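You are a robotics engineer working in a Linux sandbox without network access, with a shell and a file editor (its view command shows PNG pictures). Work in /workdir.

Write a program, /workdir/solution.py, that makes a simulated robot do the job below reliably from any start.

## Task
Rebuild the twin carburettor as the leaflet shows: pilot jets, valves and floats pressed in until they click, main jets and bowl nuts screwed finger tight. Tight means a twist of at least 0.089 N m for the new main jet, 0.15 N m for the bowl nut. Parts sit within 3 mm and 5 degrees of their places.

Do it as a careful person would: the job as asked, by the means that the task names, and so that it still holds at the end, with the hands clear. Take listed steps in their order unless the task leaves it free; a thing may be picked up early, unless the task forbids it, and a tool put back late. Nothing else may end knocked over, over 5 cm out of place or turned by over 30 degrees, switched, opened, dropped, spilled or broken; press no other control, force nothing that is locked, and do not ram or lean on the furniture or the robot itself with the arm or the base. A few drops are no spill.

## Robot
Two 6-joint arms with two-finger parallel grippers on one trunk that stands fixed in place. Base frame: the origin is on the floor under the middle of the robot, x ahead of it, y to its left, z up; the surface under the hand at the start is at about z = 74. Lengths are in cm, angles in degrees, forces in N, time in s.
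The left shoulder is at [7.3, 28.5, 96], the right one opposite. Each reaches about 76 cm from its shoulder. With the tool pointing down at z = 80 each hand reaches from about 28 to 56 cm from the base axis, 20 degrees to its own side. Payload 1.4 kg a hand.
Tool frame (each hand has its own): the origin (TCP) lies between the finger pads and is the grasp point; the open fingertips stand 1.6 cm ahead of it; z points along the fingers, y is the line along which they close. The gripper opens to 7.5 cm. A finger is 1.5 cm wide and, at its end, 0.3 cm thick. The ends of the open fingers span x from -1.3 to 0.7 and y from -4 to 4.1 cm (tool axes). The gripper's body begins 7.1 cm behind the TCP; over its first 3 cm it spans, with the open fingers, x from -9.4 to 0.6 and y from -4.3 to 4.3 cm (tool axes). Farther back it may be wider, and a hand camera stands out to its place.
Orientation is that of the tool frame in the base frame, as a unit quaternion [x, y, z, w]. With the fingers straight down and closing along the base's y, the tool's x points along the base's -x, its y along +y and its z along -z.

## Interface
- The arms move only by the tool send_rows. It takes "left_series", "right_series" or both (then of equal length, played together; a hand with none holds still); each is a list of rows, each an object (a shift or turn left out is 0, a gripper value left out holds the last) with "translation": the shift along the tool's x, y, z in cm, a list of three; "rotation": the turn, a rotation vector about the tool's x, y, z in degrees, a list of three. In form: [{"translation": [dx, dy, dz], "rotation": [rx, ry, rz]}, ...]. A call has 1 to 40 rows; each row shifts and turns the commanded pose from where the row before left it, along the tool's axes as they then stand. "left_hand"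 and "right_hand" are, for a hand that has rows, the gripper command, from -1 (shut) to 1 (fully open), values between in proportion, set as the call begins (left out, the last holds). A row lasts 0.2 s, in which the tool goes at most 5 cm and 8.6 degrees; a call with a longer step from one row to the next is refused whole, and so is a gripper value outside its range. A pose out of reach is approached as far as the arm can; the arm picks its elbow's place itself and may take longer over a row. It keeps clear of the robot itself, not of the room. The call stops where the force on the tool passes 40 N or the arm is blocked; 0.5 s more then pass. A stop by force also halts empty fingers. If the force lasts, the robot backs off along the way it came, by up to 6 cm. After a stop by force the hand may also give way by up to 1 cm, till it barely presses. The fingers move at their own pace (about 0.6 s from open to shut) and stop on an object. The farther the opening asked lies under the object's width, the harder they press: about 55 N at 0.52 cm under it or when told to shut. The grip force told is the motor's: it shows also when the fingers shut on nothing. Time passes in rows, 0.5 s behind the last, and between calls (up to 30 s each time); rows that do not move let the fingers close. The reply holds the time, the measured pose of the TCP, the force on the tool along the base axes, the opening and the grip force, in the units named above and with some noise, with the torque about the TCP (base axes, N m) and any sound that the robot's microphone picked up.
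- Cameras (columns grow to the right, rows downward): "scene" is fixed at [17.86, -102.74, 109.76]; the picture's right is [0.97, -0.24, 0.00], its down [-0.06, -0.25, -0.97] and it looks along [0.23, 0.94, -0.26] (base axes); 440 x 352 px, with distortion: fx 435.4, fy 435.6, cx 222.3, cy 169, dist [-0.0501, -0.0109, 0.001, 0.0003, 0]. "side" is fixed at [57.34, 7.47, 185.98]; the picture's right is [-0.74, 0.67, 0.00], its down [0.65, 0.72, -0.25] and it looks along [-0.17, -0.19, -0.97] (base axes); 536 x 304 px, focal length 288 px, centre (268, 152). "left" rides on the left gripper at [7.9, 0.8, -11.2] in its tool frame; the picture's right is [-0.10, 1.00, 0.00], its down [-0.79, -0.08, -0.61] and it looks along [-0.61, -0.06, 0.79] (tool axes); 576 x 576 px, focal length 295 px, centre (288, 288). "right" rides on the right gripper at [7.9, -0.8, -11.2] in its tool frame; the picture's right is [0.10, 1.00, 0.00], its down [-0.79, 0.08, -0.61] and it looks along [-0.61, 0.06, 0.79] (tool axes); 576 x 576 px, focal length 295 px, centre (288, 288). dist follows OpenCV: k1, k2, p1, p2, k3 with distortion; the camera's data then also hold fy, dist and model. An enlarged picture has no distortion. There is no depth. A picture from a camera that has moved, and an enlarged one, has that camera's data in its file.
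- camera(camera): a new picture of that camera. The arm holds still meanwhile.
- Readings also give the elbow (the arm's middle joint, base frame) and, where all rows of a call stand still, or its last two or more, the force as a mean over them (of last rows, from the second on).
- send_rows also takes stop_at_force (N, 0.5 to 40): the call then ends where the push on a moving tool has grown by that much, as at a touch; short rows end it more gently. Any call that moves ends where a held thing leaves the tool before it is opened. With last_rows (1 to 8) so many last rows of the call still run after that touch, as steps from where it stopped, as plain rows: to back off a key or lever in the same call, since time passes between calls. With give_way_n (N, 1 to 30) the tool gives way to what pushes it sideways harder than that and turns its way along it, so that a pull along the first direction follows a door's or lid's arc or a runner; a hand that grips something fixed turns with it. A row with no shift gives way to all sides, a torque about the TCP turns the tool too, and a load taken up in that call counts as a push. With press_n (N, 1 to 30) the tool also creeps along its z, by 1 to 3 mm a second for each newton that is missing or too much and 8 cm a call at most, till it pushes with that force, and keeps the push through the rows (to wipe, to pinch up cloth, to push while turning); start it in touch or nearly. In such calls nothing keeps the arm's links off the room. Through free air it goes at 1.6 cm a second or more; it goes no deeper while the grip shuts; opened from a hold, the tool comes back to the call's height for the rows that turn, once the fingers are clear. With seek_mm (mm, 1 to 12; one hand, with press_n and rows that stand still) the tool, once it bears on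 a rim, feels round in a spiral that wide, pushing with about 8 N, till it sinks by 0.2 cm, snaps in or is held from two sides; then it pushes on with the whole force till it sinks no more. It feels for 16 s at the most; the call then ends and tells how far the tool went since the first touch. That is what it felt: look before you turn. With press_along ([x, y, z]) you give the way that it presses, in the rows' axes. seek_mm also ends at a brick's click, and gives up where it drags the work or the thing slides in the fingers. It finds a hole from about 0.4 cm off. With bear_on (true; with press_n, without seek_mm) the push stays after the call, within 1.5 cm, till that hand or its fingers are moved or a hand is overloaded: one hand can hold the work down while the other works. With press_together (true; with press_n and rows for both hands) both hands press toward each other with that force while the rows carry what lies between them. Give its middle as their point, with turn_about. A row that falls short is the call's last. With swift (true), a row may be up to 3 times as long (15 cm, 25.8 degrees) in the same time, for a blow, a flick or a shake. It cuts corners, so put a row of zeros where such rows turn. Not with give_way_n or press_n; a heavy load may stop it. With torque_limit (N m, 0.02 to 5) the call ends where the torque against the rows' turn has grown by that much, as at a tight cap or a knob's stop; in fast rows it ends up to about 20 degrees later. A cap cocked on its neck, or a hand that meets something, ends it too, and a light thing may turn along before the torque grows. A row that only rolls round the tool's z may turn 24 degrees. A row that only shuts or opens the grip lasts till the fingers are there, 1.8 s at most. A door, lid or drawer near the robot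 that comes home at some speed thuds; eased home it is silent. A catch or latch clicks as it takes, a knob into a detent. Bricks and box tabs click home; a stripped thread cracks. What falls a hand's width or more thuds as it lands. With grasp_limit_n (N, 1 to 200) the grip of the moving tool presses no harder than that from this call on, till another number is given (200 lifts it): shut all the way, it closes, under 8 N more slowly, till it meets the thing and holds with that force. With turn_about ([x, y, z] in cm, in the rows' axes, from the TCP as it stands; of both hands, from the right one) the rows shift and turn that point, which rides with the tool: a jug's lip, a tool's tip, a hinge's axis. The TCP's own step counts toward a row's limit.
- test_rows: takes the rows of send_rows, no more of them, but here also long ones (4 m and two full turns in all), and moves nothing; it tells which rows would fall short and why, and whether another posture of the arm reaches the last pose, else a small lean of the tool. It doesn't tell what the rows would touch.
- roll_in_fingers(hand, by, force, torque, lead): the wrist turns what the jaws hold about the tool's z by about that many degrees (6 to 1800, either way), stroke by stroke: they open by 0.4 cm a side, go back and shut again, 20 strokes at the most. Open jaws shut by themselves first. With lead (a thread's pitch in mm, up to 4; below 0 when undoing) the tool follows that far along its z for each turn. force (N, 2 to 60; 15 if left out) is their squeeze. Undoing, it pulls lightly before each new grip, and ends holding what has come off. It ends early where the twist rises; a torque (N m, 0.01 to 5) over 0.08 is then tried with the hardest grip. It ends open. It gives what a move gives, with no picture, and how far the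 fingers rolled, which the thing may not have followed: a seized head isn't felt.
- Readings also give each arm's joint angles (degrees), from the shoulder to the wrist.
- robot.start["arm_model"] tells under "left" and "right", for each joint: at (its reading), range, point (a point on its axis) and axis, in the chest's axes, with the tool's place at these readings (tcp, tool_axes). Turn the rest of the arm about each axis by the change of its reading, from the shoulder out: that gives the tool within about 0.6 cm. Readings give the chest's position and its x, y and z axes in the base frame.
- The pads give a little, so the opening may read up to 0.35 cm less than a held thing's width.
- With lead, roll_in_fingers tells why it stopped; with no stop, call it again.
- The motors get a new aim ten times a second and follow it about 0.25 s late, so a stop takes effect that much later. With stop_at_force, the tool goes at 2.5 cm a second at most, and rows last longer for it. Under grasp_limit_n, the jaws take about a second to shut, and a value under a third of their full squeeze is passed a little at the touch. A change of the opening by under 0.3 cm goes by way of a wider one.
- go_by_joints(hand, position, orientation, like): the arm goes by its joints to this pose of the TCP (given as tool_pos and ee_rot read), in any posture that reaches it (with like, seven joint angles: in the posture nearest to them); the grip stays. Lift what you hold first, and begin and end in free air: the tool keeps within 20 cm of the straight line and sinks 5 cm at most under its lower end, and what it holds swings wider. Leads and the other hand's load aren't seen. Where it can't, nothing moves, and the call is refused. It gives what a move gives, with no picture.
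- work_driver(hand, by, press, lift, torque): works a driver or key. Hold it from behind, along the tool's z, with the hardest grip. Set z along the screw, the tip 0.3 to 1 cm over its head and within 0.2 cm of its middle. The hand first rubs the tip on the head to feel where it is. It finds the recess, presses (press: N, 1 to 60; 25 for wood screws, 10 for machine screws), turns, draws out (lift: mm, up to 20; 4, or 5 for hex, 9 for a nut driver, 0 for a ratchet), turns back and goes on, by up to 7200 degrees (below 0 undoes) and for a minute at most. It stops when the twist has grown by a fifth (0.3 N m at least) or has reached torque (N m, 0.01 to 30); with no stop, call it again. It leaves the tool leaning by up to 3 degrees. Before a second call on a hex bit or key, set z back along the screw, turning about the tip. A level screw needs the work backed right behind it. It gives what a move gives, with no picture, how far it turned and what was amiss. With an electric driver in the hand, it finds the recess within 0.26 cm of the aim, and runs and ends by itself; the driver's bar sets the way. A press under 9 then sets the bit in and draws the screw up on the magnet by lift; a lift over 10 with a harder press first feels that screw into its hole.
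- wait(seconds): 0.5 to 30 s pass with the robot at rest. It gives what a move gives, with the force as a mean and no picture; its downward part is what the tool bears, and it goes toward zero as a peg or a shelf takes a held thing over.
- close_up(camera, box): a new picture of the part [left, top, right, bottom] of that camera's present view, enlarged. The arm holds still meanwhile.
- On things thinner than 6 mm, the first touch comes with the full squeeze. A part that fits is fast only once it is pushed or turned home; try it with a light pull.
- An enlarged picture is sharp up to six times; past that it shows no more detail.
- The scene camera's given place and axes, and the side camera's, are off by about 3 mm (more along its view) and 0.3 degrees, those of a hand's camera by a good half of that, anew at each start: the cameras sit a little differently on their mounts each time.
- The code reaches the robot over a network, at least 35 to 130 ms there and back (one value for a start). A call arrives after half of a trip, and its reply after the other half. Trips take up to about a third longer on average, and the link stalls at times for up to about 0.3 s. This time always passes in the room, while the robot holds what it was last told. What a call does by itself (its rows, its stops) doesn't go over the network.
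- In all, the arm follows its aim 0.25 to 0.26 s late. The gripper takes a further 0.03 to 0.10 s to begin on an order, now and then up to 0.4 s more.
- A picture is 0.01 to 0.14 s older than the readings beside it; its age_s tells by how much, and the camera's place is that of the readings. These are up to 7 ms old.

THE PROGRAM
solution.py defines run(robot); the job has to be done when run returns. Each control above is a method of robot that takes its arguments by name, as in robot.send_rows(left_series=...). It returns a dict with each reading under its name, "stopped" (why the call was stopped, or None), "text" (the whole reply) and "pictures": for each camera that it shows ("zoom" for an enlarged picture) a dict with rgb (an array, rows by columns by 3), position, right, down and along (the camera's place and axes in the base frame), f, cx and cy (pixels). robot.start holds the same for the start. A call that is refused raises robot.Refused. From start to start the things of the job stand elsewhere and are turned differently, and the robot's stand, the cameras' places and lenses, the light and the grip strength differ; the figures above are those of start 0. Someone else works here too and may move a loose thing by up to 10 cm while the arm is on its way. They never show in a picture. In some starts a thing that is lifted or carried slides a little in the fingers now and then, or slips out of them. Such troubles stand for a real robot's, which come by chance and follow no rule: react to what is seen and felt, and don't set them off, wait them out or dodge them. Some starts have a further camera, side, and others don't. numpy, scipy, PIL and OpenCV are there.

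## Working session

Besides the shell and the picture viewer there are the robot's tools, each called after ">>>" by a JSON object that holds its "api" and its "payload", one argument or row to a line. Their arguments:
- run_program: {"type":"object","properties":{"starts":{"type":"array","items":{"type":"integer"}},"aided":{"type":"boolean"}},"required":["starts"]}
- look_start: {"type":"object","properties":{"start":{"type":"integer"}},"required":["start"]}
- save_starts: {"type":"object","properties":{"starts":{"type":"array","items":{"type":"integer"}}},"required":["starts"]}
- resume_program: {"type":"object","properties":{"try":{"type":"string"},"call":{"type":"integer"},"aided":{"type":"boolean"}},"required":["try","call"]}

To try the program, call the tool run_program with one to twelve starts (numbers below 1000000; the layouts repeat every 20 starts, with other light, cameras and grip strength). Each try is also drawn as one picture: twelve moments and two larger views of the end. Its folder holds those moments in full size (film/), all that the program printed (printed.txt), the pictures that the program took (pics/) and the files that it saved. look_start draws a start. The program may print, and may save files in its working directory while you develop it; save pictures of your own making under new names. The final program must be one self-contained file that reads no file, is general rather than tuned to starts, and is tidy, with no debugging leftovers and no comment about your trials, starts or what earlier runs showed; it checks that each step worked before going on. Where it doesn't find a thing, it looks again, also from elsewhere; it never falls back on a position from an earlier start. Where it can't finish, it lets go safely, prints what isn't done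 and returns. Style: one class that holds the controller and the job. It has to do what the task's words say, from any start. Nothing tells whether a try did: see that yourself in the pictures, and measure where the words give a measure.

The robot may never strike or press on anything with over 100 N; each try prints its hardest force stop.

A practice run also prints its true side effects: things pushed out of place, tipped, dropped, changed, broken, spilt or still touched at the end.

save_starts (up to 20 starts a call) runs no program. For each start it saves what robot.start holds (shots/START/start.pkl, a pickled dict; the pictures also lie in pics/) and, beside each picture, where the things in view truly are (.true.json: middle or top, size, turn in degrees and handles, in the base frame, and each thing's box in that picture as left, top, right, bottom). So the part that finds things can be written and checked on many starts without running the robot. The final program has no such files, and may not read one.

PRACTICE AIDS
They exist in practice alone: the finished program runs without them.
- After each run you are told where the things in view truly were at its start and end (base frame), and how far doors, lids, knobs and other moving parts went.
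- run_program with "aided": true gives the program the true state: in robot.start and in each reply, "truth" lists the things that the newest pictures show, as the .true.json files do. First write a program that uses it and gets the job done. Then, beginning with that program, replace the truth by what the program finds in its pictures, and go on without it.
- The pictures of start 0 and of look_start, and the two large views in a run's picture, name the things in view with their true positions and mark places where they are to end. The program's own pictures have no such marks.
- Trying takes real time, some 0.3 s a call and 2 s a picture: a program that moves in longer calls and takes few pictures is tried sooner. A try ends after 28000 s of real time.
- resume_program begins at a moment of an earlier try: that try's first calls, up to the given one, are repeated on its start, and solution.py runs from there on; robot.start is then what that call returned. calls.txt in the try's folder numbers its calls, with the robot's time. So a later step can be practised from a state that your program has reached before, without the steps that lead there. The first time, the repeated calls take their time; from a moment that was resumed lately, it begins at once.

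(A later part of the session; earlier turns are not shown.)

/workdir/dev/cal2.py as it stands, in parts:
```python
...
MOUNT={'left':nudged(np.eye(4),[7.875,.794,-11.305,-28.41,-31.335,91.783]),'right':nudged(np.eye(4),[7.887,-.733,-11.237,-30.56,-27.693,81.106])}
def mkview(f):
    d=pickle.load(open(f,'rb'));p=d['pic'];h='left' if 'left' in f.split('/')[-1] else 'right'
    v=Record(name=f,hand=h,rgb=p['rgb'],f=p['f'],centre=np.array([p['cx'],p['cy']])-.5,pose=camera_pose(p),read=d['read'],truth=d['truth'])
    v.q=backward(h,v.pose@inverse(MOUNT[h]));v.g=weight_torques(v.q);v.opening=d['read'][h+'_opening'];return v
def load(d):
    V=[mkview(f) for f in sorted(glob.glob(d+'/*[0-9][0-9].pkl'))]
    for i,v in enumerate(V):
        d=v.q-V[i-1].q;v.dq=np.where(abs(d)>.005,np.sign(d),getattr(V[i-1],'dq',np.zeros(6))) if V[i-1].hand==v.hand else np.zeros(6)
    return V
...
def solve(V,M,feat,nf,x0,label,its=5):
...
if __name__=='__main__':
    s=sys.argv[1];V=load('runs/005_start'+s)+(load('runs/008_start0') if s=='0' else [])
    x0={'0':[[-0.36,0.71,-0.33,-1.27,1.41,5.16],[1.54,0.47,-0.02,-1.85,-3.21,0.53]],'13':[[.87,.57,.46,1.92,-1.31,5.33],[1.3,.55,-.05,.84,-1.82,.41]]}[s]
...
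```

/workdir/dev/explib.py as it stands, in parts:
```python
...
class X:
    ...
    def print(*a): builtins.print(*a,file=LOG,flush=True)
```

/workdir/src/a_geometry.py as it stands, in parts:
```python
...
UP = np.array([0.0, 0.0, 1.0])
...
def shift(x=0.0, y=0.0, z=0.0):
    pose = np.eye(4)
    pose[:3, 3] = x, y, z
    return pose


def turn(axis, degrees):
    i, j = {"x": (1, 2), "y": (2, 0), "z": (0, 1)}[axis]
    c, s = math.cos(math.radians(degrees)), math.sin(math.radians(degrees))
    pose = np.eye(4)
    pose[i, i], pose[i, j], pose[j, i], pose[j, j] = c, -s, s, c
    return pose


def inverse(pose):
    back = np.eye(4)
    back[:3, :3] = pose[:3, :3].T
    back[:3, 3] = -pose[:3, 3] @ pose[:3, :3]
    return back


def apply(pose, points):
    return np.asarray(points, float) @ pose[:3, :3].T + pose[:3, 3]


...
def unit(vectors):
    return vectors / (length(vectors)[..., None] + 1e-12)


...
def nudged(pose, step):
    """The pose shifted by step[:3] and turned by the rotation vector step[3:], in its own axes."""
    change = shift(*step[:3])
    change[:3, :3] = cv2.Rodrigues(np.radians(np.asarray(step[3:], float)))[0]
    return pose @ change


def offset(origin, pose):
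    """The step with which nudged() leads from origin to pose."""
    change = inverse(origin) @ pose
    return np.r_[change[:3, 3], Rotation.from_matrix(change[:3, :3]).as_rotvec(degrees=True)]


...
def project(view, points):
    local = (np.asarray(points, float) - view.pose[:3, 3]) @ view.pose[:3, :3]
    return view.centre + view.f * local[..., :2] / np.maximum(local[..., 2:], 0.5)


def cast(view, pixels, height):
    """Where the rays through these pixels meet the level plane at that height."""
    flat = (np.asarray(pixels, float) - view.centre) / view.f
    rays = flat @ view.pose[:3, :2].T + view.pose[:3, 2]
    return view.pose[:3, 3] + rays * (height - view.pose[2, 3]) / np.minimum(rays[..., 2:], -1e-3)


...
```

```bash
cd /workdir
cat > src/b_shapes.py <<'E'
from a_geometry import *


# ---------------------------------------------------------------- shapes

def circle(radius, z, count=32):
    angles = np.arange(count) * 2 * np.pi / count
    return np.column_stack([radius * np.cos(angles), radius * np.sin(angles), np.full(count, z)])


def hexagon(flats, z):
    return circle(flats / math.sqrt(3), z, 6)


def rounded(half_x, half_y, radius, z):
    corners = np.array([[1, 1, 0], [-1, 1, 0], [-1, -1, 0], [1, -1, 0]]) * [half_x - radius, half_y - radius, 0]
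    if radius == 0:
        return corners + [0, 0, z]
    arc = circle(radius, z, 24)
    return np.vstack([corner + arc[np.arange(6 * i, 6 * i + 7) % 24] for i, corner in enumerate(corners)])


def loft(rings, at=np.eye(4), seen=True, solid=True):
    """A skin over a stack of level rings, outside upward and then down any bore."""
    return Record(rings=np.array(rings, float), at=at, seen=seen, solid=solid)


def lathe(profile, at=np.eye(4), **kind):
    return loft([circle(radius, z) for radius, z in profile], at, **kind)


def block(xs, ys, zs, at=np.eye(4), radius=0, **kind):
    rings = [rounded((xs[1] - xs[0]) / 2, (ys[1] - ys[0]) / 2, radius, z) for z in zs]
    return loft(rings, at @ shift(sum(xs) / 2, sum(ys) / 2), **kind)


def loft_edges(piece):
    """Each edge's two ends and the normals of the two faces that meet in it."""
    rings, after = piece.rings, np.roll(piece.rings, -1, axis=1)
    faces = unit(np.cross(after[1:] - rings[:-1], rings[1:] - after[:-1]))
    cap = np.broadcast_to(UP, faces[:1].shape)
    bore = rings[-1, 0, 2] < rings[-2, 0, 2]
    inward = unit(np.cross(UP, after[-1:] - rings[-1:]))
    capped = np.concatenate([-cap, faces, inward if bore else cap])
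    around = np.stack([rings, after, capped[:-1], capped[1:]], axis=2)
    upward = np.stack([rings[:-1], rings[1:], np.roll(faces, 1, axis=1), faces], axis=2)
    edges = np.concatenate([around, upward]).reshape(-1, 4, 3) @ piece.at[:3, :3].T
    edges[:, :2] += piece.at[:3, 3]
    return edges


def loft_solids(piece):
    """Convex solids, each as 26 planes (normal, -distance), that fill the loft's rising stretches."""
    sides, solids = circle(1, 0, 24), []
    for low, high in zip(piece.rings[:-1], piece.rings[1:]):
        rise = high[0, 2] - low[0, 2]
        if rise > 0.1:
            near, far = (low @ sides.T).max(0), (high @ sides.T).max(0)
            lean = (far - near) / rise
            walls = np.column_stack([sides[:, :2], -lean, lean * low[0, 2] - near]) / np.hypot(1, lean)[:, None]
            planes = np.vstack([walls, [0, 0, -1, low[0, 2]], [0, 0, 1, -high[0, 2]]])
            solids.append((planes @ inverse(piece.at), apply(piece.at, np.vstack([low, high]))))
    return solids


def shape_from(edges, solids, spacing):
    """Edge samples for matching pictures, and convex solids for hiding and for clearance."""
    spans = length(edges[:, 1] - edges[:, 0])
    sharp = np.sum(edges[:, 2] * edges[:, 3], axis=1) < 0.9
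    marks = np.arange(spacing / 2, spans.sum(), spacing)
    owner = np.searchsorted(np.cumsum(spans), marks)
    tangents = unit(edges[owner, 1] - edges[owner, 0])
    points = edges[owner, 1] - tangents * (np.cumsum(spans)[owner] - marks)[:, None]
    middles = np.array([(corners.min(0) + corners.max(0)) / 2 for _, corners in solids])
    return Record(points=points, tangents=tangents, faces=edges[owner, 2:], sharp=sharp[owner], spacing=spacing,
                  planes=np.array([planes for planes, _ in solids], np.float32), middles=middles,
                  radii=np.array([length(corners - m).max() for (_, corners), m in zip(solids, middles)]),
                  corners=np.unique(np.round(edges[:, 0], 3), axis=0))


def make_shape(pieces, spacing):
    edges = np.concatenate([loft_edges(piece) for piece in pieces if piece.seen])
    return shape_from(edges, [solid for piece in pieces if piece.solid for solid in loft_solids(piece)], spacing)


def hidden(shape, pose, eye, points, margin=-0.03):
    """Which of the points the shape, grown by margin, hides from the eye."""
    back = inverse(pose)
    eye, points = apply(back, eye), apply(back, points)
    rays, to_middles = unit(points - eye), shape.middles - eye
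    ray, solid = np.nonzero(np.sum(to_middles ** 2, axis=1) - (rays @ to_middles.T) ** 2
                            < (shape.radii + margin) ** 2)
    at_eye = (shape.planes @ np.r_[eye, 1].astype(np.float32) - np.float32(margin))[solid]
    rate = (shape.planes[solid, :, :3] @ (points - eye).astype(np.float32)[ray, :, None])[..., 0] + np.float32(1e-9)
    crossing = -at_eye / rate
    enter, leave = np.where(rate < 0, crossing, 0).max(1), np.where(rate > 0, crossing, 1).min(1)
    return np.bincount(ray[enter < leave], minlength=len(points)) > 0


def clearance(shape, pose, points, limit=2.0):
    """The least distance from the points to the shape, at most limit; negative inside."""
    points = apply(inverse(pose), points)
    gaps = np.sum(points ** 2, axis=1)[:, None] + np.sum(shape.middles ** 2, axis=1) - 2 * points @ shape.middles.T
    point, solid = np.nonzero(gaps < (shape.radii + limit) ** 2)
    if len(point) == 0:
        return limit
    extended = np.column_stack([points, np.ones(len(points))]).astype(np.float32)
    return min(limit, float((shape.planes[solid] @ extended[point, :, None]).max(1).min()))
E
cat > src/c_vision.py <<'E'
from b_shapes import *


# ---------------------------------------------------------------- matching shapes to pictures

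def outline(shape, pose, view, screens=(), most=500):
    """The shape's edge samples that the view can see: points (own axes), pixels, image normals, length (cm)."""
    eye = view.pose[:3, 3]
    facing = np.einsum("nfi,ni->nf", shape.faces, apply(inverse(pose), eye) - shape.points) > 0
    index = np.nonzero(np.where(shape.sharp, facing.any(1), facing[:, 0] != facing[:, 1]))[0]
    pixels = project(view, apply(pose, shape.points[index]))
    index = index[((pixels > 4) & (pixels < np.array(view.rgb.shape[1::-1]) - 5)).all(1)]
    stride = max(1, math.ceil(len(index) / most))
    index = index[::stride]
    for screen in [(shape, pose, -0.03), *screens]:
        index = index[~hidden(screen[0], screen[1], eye, apply(pose, shape.points[index]), screen[2])]
    points = shape.points[index]
    pixels = project(view, apply(pose, points))
    along = unit(project(view, apply(pose, points + 0.01 * shape.tangents[index])) - pixels)
    return Record(points=points, pixels=pixels, normals=along[:, ::-1] * [1, -1],
                  length=len(index) * stride * shape.spacing)


def smoothed(view, level):
    """The picture with evened-out contrast, halved in size level times."""
    if level not in view.cache:
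        view.cache[level] = cv2.pyrDown(smoothed(view, level - 1)) if level else cv2.GaussianBlur(
            np.log(np.arange(256, dtype=np.float32) + 40)[view.rgb], (0, 0), 0.8)
    return view.cache[level]


def edges_across(view, seen, reach):
    """Offsets (pixels) and strengths (0 to 1) of the picture's edges along each normal of an outline."""
    level = min(3, max(0, math.ceil(math.log2(reach / 8))))
    scale, count = 2 ** level, math.ceil(reach / 2 ** level) + 2
    steps = np.arange(-count, count + 1)
    spots = (seen.pixels / scale)[:, None] + steps[:, None] * seen.normals[:, None]
    along = (seen.normals[:, ::-1] * [1, -1])[:, None]
    lines = [cv2.remap(smoothed(view, level), (spots + k * along).astype(np.float32), None, cv2.INTER_LINEAR,
                       borderMode=cv2.BORDER_REPLICATE) for k in (-1.5, 0, 1.5)]
    profile = sum(lines) / 3
    slope, sideways = length(profile[:, 2:] - profile[:, :-2]) / 2, length(lines[2] - lines[0])[:, 2:-2] / 3
    before, middle, after = slope[:, :-2], slope[:, 1:-1], slope[:, 2:]
    peak = (middle > before) & (middle >= after) & (sideways < 0.6 * middle)
    fine = 0.5 * (after - before) / np.maximum(2 * middle - before - after, 1e-6)
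    return (steps[2:-2] + np.where(peak, fine, 0)) * scale, peak * middle ** 2 / (middle ** 2 + 0.025 ** 2)


def fit(shape, pose, views, spread, reaches, screens=(), prior=None, slack=0.0):
    """Moves the pose until the shape's edges lie on the pictures' edges.

    spread: how far (cm, degrees, own axes) it may be from prior. reaches: how far (cm) to look, round by round.
    slack: how far (cm) each view's own aim may be off. Gives the pose, the share of the outline that lies on
    edges, the outline's length and the pose's uncertainty.
    """
    prior = pose if prior is None else prior
    stiffness = 1 / np.square(np.r_[spread, np.full(2 * len(views), slack)] + 1e-4)
    aims = np.zeros(2 * len(views))
    result = Record(pose=pose, share=0.0, length=0.0, sigma=np.array(spread, float))
    for reach in reaches:
        terms = []
        for i, view in enumerate(views):
            seen = outline(shape, pose, view, [*screens, *view.screens])
            if len(seen.points) < 8:
                continue
            to_camera = inverse(view.pose) @ pose
            local = apply(to_camera, seen.points)
            zoom = view.f / np.median(local[:, 2])
            pull = np.column_stack([seen.normals, -np.sum(seen.normals * local[:, :2], axis=1) / local[:, 2]])
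            pull = (pull * view.f / local[:, 2:]) @ to_camera[:3, :3]
            rates = np.zeros((len(pull), len(stiffness)))
            rates[:, :3], rates[:, 3:6] = pull, np.radians(np.cross(seen.points, pull))
            rates[:, 6 + 2 * i:8 + 2 * i] = seen.normals * zoom
            seen.pixels += aims[2 * i:2 * i + 2] * zoom
            width = max(2.5, reach * zoom)
            terms.append((rates, *edges_across(view, seen, width), width, seen.length))
        if not terms:
            return result
        state, step = np.r_[offset(prior, pose), aims], np.zeros(len(stiffness))
        for narrow in (0.6, 0.5, 0.4, 0.3, 0.3):
            matrix, vector, on_edges = np.diag(stiffness), -stiffness * state, 0.0
            for rates, offsets, strengths, width, span in terms:
                sigma = max(1.0, narrow * width)
                weights = strengths * np.exp(-0.5 * ((offsets - (rates @ step)[:, None]) / sigma) ** 2)
                best = np.arange(len(weights)), weights.argmax(1)
                weighted = rates.T * weights[best] * min(1.0, 60 / len(rates)) / sigma ** 2
                matrix, vector = matrix + weighted @ rates, vector + weighted @ offsets[best]
                on_edges += span * weights[best].mean()
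            step = np.linalg.solve(matrix, vector)
        pose, aims = nudged(pose, step[:6]), aims + step[6:]
        total = sum(term[4] for term in terms)
        result = Record(pose=pose, share=on_edges / total, length=total / len(terms),
                        sigma=np.sqrt(np.diag(np.linalg.inv(matrix)))[:6])
    return result


def edge_directions(view, level):
    """Per pixel the edge's direction as a complex number of doubled angle, fading where there is none."""
    if ("directions", level) not in view.cache:
        image = smoothed(view, level)
        across, down = (cv2.Sobel(image, cv2.CV_32F, *order, scale=1 / 8) for order in ((1, 0), (0, 1)))
        xx, yy, xy = ((a * b) @ np.ones(3, np.float32) for a, b in ((across, across), (down, down), (across, down)))
        field = np.dstack([xx - yy, 2 * xy]) / (xx + yy + np.float32(0.04 ** 2))[..., None]
        view.cache["directions", level] = field.view(np.complex64)[..., 0]
    return view.cache["directions", level]


def sweep(shape, poses, view, radius, cell, screens=()):
    """Slides each pose across the view by up to radius (cm), in steps of about cell (cm), at its own height.

    Gives (agreement of the edges' directions, best pose, outline's length) for each, the best first.
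    """
    found = []
    for pose in poses:
        seen = outline(shape, pose, view, screens, most=160)
        if len(seen.points) < 8:
            continue
        zoom = view.f / apply(inverse(view.pose), pose[:3, 3])[2]
        level = min(3, max(0, round(math.log2(cell * zoom))))
        scale = 2 ** level
        count = min(60, math.ceil(radius * zoom / scale))
        if ("windows", level, count) not in view.cache:
            padded = np.pad(edge_directions(view, level), count + 1)
            view.cache["windows", level, count] = np.lib.stride_tricks.sliding_window_view(padded, (2 * count + 1,) * 2)
        columns, rows = np.round(seen.pixels / scale).astype(int).T + 1
        wanted = ((seen.normals @ [1, -1j]) ** 2).astype(np.complex64)
        scores = np.tensordot(wanted, view.cache["windows", level, count][rows, columns], 1).real / len(rows)
        row, column = np.unravel_index(scores.argmax(), scores.shape)
        middle = apply(pose, seen.points.mean(0))
        moved = cast(view, project(view, middle) + scale * np.array([column - count, row - count]), middle[2])
        found.append((float(scores[row, column]), shift(*(moved - middle)) @ pose, seen.length))
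    return sorted(found, key=lambda item: -item[0])
E
cat > dev/meas.py <<'E'
import sys;sys.path[:0]=['src','dev']
from c_vision import *
from cal2 import mkview,MOUNT
import pickle,re,glob
POSES=pickle.load(open('dev/poses0.p','rb'))
def gv(name,d='runs/008_start0'):
    v=mkview(f'{d}/{name}.pkl');b=f"{d}/{name.split('_')[0]}.pkl";v.pose=POSES[b];v.cache={};v.screens=[];return v
def draw(v,items,size=576,crop=False):
    P=[outline(s,p,v,[*v.screens,*[(a,b,-.03) for a,b in items if a is not s]],most=1500).pixels for s,p in items];A=np.vstack(P)
    lo,w=np.zeros(2),v.rgb.shape[1]
    if crop and len(A): w=max(np.ptp(A,axis=0))*1.25;lo=(A.min(0)+A.max(0))/2-w/2
    k=size/w;im=cv2.warpAffine(v.rgb,np.array([[k,0,-k*lo[0]],[0,k,-k*lo[1]]]),(size,size),flags=cv2.INTER_CUBIC)
    for pts,c in zip(P,[(255,0,0),(0,255,0),(0,128,255),(255,0,255),(0,255,255)]*9):
        for p in (pts-lo)*k: cv2.circle(im,(int(round(p[0]*8)),int(round(p[1]*8))),7,c,-1,cv2.LINE_AA,3)
    return im[::-1,::-1]
def sheet(ims,cols,out='pics/m.jpg'):
    ims=list(ims);ims+=[ims[0]*0]*(-len(ims)%cols)
    cv2.imwrite(out,np.vstack([np.hstack(ims[i:i+cols]) for i in range(0,len(ims),cols)])[...,::-1],[cv2.IMWRITE_JPEG_QUALITY,92])
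def measure(build,par,fixed,views,pose,spread=(.15,.15,.08,.3,.3,.3),reaches=(.12,.08,.06,.04,.03,.02,.02),init=True,psig=.1):
    names=[k for k in par if k not in fixed];par=dict(par);par0=dict(par);S=build(Record(**par))
    pose=[pose]*len(views) if np.ndim(pose)==2 else pose
    poses=[fit(S,sweep(S,[p],v,.6,.04)[0][1],[v],spread,[.15,.1],prior=p).pose if init else p for v,p in zip(views,pose)]
    n=len(names)
    for reach in reaches:
        pcs=build(Record(**par),True);E0=np.concatenate([loft_edges(p) for p in pcs if p.seen])[:,:2];S=build(Record(**par))
        dE=[(np.concatenate([loft_edges(p) for p in build(Record(**{**par,k:par[k]+1e-4}),True) if p.seen])[:,:2]-E0)/1e-4 for k in names]
        H=np.diag(np.r_[np.full(n,1/psig**2),np.tile(1/np.square(spread),len(views))]);g=-np.diag(H)*np.r_[[par[k]-par0[k] for k in names],np.ravel([offset(a,b) for a,b in zip(pose,poses)])];sh=[]
        for i,(v,T) in enumerate(zip(views,poses)):
            o=outline(S,T,v,v.screens,most=1500);C=inverse(v.pose)@T;l=apply(C,o.points);z=v.f/np.median(l[:,2]);w=max(2.5,reach*z)
            off,st=edges_across(v,o,w);sg=max(1,.45*w);W=st*np.exp(-.5*(off/sg)**2);b=np.arange(len(W)),W.argmax(1);sh.append(W[b].mean())
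            pull=(np.c_[o.normals,-(o.normals*l[:,:2]).sum(1)/l[:,2]]*v.f/l[:,2:])@C[:3,:3]
            d=E0[:,1]-E0[:,0];dd=(d*d).sum(1)+1e-12;J=np.zeros((len(l),len(g)))
            for m,p in enumerate(o.points):
                t=np.clip(((p-E0[:,0])*d).sum(1)/dd,0,1);e=length(E0[:,0]+d*t[:,None]-p).argmin()
                J[m,:n]=[(a[e,0]*(1-t[e])+a[e,1]*t[e])@pull[m] for a in dE]
            J[:,n+6*i:n+6*i+6]=np.c_[pull,np.radians(np.cross(o.points,pull))];A=J.T*W[b]/sg**2;H+=A@J;g+=A@off[b]
        x=np.linalg.solve(H,g)
        for k,d in zip(names,x): par[k]+=d
        poses=[nudged(T,d) for T,d in zip(poses,x[n:].reshape(-1,6))]
    print({k:round(float(v),3) for k,v in par.items()},np.array(sh));print(np.array([offset(a,b) for a,b in zip(pose,poses)]))
    return build(Record(**par)),poses,par
def builder(spacing):
    def deco(f): return lambda p,raw=False: f(p) if raw else make_shape(f(p),spacing)
    return deco
def side(v,origin,w,z0,z1,k=100,normal=None):
    """picture redrawn on the upright plane through origin, with a grid"""
    n=v.pose[:3,3]-origin if normal is None else np.array(normal,float);n[2]=0;u=unit(np.cross(UP,n))
    a,z=np.meshgrid(np.arange(-w,w,1/k),np.arange(z1,z0,-1/k));im=cv2.remap(v.rgb,project(v,origin+a[...,None]*u+z[...,None]*UP).astype(np.float32),None,cv2.INTER_CUBIC)
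    return grid(im,-w,z1,k)
def top(v,T,hx,hy,k=100):
    x,y=np.meshgrid(np.arange(-hx,hx,1/k),np.arange(hy,-hy,-1/k));im=cv2.remap(v.rgb,project(v,apply(T,np.dstack([x,y,x*0]))).astype(np.float32),None,cv2.INTER_CUBIC)
    return grid(im,-hx,hy,k)
def grid(im,x0,y1,k):
    o=im.copy()
    for g in range(-20,21):
        x=int(round((g-x0)*k));y=int(round((y1-g)*k));cv2.line(o,(x,0),(x,9999),(0,255,255));cv2.line(o,(0,y),(9999,y),(0,255,255))
    im=cv2.addWeighted(o,.4,im,.6,0)
    for g in range(-20,21): cv2.putText(im,str(g),(int((g-x0)*k)+2,12),0,.4,(255,0,0));cv2.putText(im,str(g),(0,int((y1-g)*k)-2),0,.4,(255,0,0))
    return im
E
python3 - <<'E'
import sys;sys.path[:0]=['src','dev']
from meas import *
C=shift(48.5,-12.5,74)@turn('z',-84)
a=side(gv('right53_chR'),apply(C,[5,0,0]),6,8,14,k=80,normal=C[:3,0])
b=side(gv('right52_chR'),apply(C,[5,0,0]),6,8,14,k=80,normal=C[:3,0])
c=top(gv('right50_chR'),C@shift(5,0,10.8)@turn('z',90),6,4,k=80)
d=top(gv('right54_chR'),C@shift(5,0,10.8)@turn('z',90),6,4,k=80)
cv2.imwrite('pics/m.jpg',np.vstack([np.hstack([a,b]),np.hstack([c,d])])[...,::-1])
E
```

```text
(no output)
```

View /workdir/pics/m.jpg

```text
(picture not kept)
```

```bash
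cd /workdir
cat > dev/m_carb.py <<'E'
import sys;sys.path[:0]=['src','dev']
from meas import *
C=shift(48.5,-12.5,74)@turn('z',-84)
@builder(.1)
def chamber(p):
    P=[loft([rounded(p.ox,p.oy,p.orad,p.bot),rounded(p.ox,p.oy,p.orad,0),rounded(p.ix,p.iy,p.irad,0),rounded(p.ix,p.iy,p.irad,p.fl)]),
       lathe([(p.tr,p.fl),(p.tr,p.tz-p.tc),(p.tr-p.tc,p.tz),(p.tm,p.tz),(p.tb,p.tz-p.td)]),
       lathe([(p.pr,p.fl),(p.pr,p.pz),(p.pm,p.pz),(p.pb,p.pz-p.pd)],shift(0,p.py)),
       lathe([(p.vr,p.fl),(p.vr,p.vz),(p.vm,p.vz),(p.vb,p.vz-p.vd)],shift(0,p.vy))]
    P[0].solid=False
    for s in(-1,1):
        P+=[block(sorted((s*2.6,s*3.3)),(-3.3,3.3),(-1,0),seen=False),block((-2.4,2.4),sorted((s*3.5,s*4.2)),(-1,0),seen=False)]
        P+=[lathe([(p.dr,p.lz),(p.dr,p.dz-p.dc),(p.dt,p.dz)],shift(0,s*p.dy)),lathe([(p.lr,p.lb),(p.lr,p.lz-.05),(p.lr-.05,p.lz)],shift(0,s*p.dy))]
        P+=[block((s*p.fx-p.fw,s*p.fx+p.fw),(p.fy-p.fh,p.fy+p.fh),(p.fl,p.fz))]
        for t in(-1,1): P+=[block((s*p.fx-p.fw,s*p.fx+p.fw),sorted((p.fy+t*p.fh,p.fy+t*(p.fh-.04))),(p.fz,p.ft))]
    return P
par=dict(ox=3.3,oy=4.2,orad=.95,bot=-1.1,ix=2.6,iy=3.5,irad=.5,fl=-.9,tr=.65,tz=1.6,tc=.06,tm=.52,tb=.42,td=.1,pr=.52,pz=.6,pm=.38,pb=.28,pd=.1,py=-1.85,vr=.7,vz=0,vm=.54,vb=.44,vd=.1,vy=1.75,dr=.25,lz=-.05,dz=1.15,dc=.2,dt=.1,dy=4.8,lr=.65,lb=-.9,fx=.95,fw=.18,fy=3.0,fh=.36,fz=.85,ft=1.4)
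V=[gv(f'right{n}_{k}') for k in('chR','chRz','chL') for n in range(50,55)]
P=[C@shift(5.35 if 'chR' in v.name else -5.5,.8,10.7) for v in V]
S,P,par=measure(chamber,par,[],V,P,reaches=(.15,.12,.1,.08,.06,.04,.03,.03))
print(np.array([offset(C,p) for p in P]))
pickle.dump((S,P),open('/tmp/ch.p','wb'))
sheet([draw(V[i],[(S,P[i])],600) for i in (1,2,4,7,8,12)],3)
E
python3 dev/m_carb.py | sed -n '1p;17,40p'
```

```text
{'ox': 3.366, 'oy': 4.282, 'orad': 0.947, 'bot': -1.102, 'ix': 2.639, 'iy': 3.554, 'irad': 0.522, 'fl': -0.81, 'tr': 0.645, 'tz': 1.633, 'tc': 0.054, 'tm': 0.514, 'tb': 0.403, 'td': 0.081, 'pr': 0.533, 'pz': 0.613, 'pm': 0.382, 'pb': 0.263, 'pd': 0.076, 'py': -1.831, 'vr': 0.697, 'vz': 0.003, 'vm': 0.534, 'vb': 0.421, 'vd': 0.077, 'vy': 1.731, 'dr': 0.256, 'lz': 0.001, 'dz': 1.126, 'dc': 0.162, 'dt': 0.104, 'dy': 4.735, 'lr': 0.667, 'lb': -0.921, 'fx': 0.97, 'fw': 0.203, 'fy': 3.047, 'fh': 0.377, 'fz': 0.99, 'ft': 1.509} [0.777 0.769 0.767 0.754 0.722 0.851 0.77  0.83  0.859 0.751 0.74  0.711 0.754 0.663 0.782]
[[ 5.369  0.877 10.796 -0.112  0.032 -0.034]
 [ 5.361  1.037 10.804 -0.338  0.074 -0.09 ]
 [ 5.268  0.838 10.83  -0.04  -0.261 -0.31 ]
 [ 5.255  0.768 10.772 -0.034 -0.467 -0.216]
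 [ 5.512  0.833 10.76  -0.197  0.277 -0.081]
 [ 5.37   0.866 10.806 -0.115 -0.015 -0.013]
 [ 5.363  1.025 10.81  -0.365  0.073 -0.109]
 [ 5.28   0.828 10.838 -0.04  -0.26  -0.321]
 [ 5.253  0.766 10.772 -0.019 -0.468 -0.31 ]
 [ 5.51   0.829 10.766 -0.182  0.314 -0.07 ]
 [-5.833  0.889 10.797 -0.061  0.067 -0.065]
 [-5.842  1.07  10.815 -0.337  0.087 -0.148]
 [-5.929  0.883 10.774 -0.049 -0.286 -0.318]
 [-5.927  0.795 10.683 -0.06  -0.477 -0.206]
 [-5.687  0.852 10.807 -0.109  0.212 -0.037]]
```

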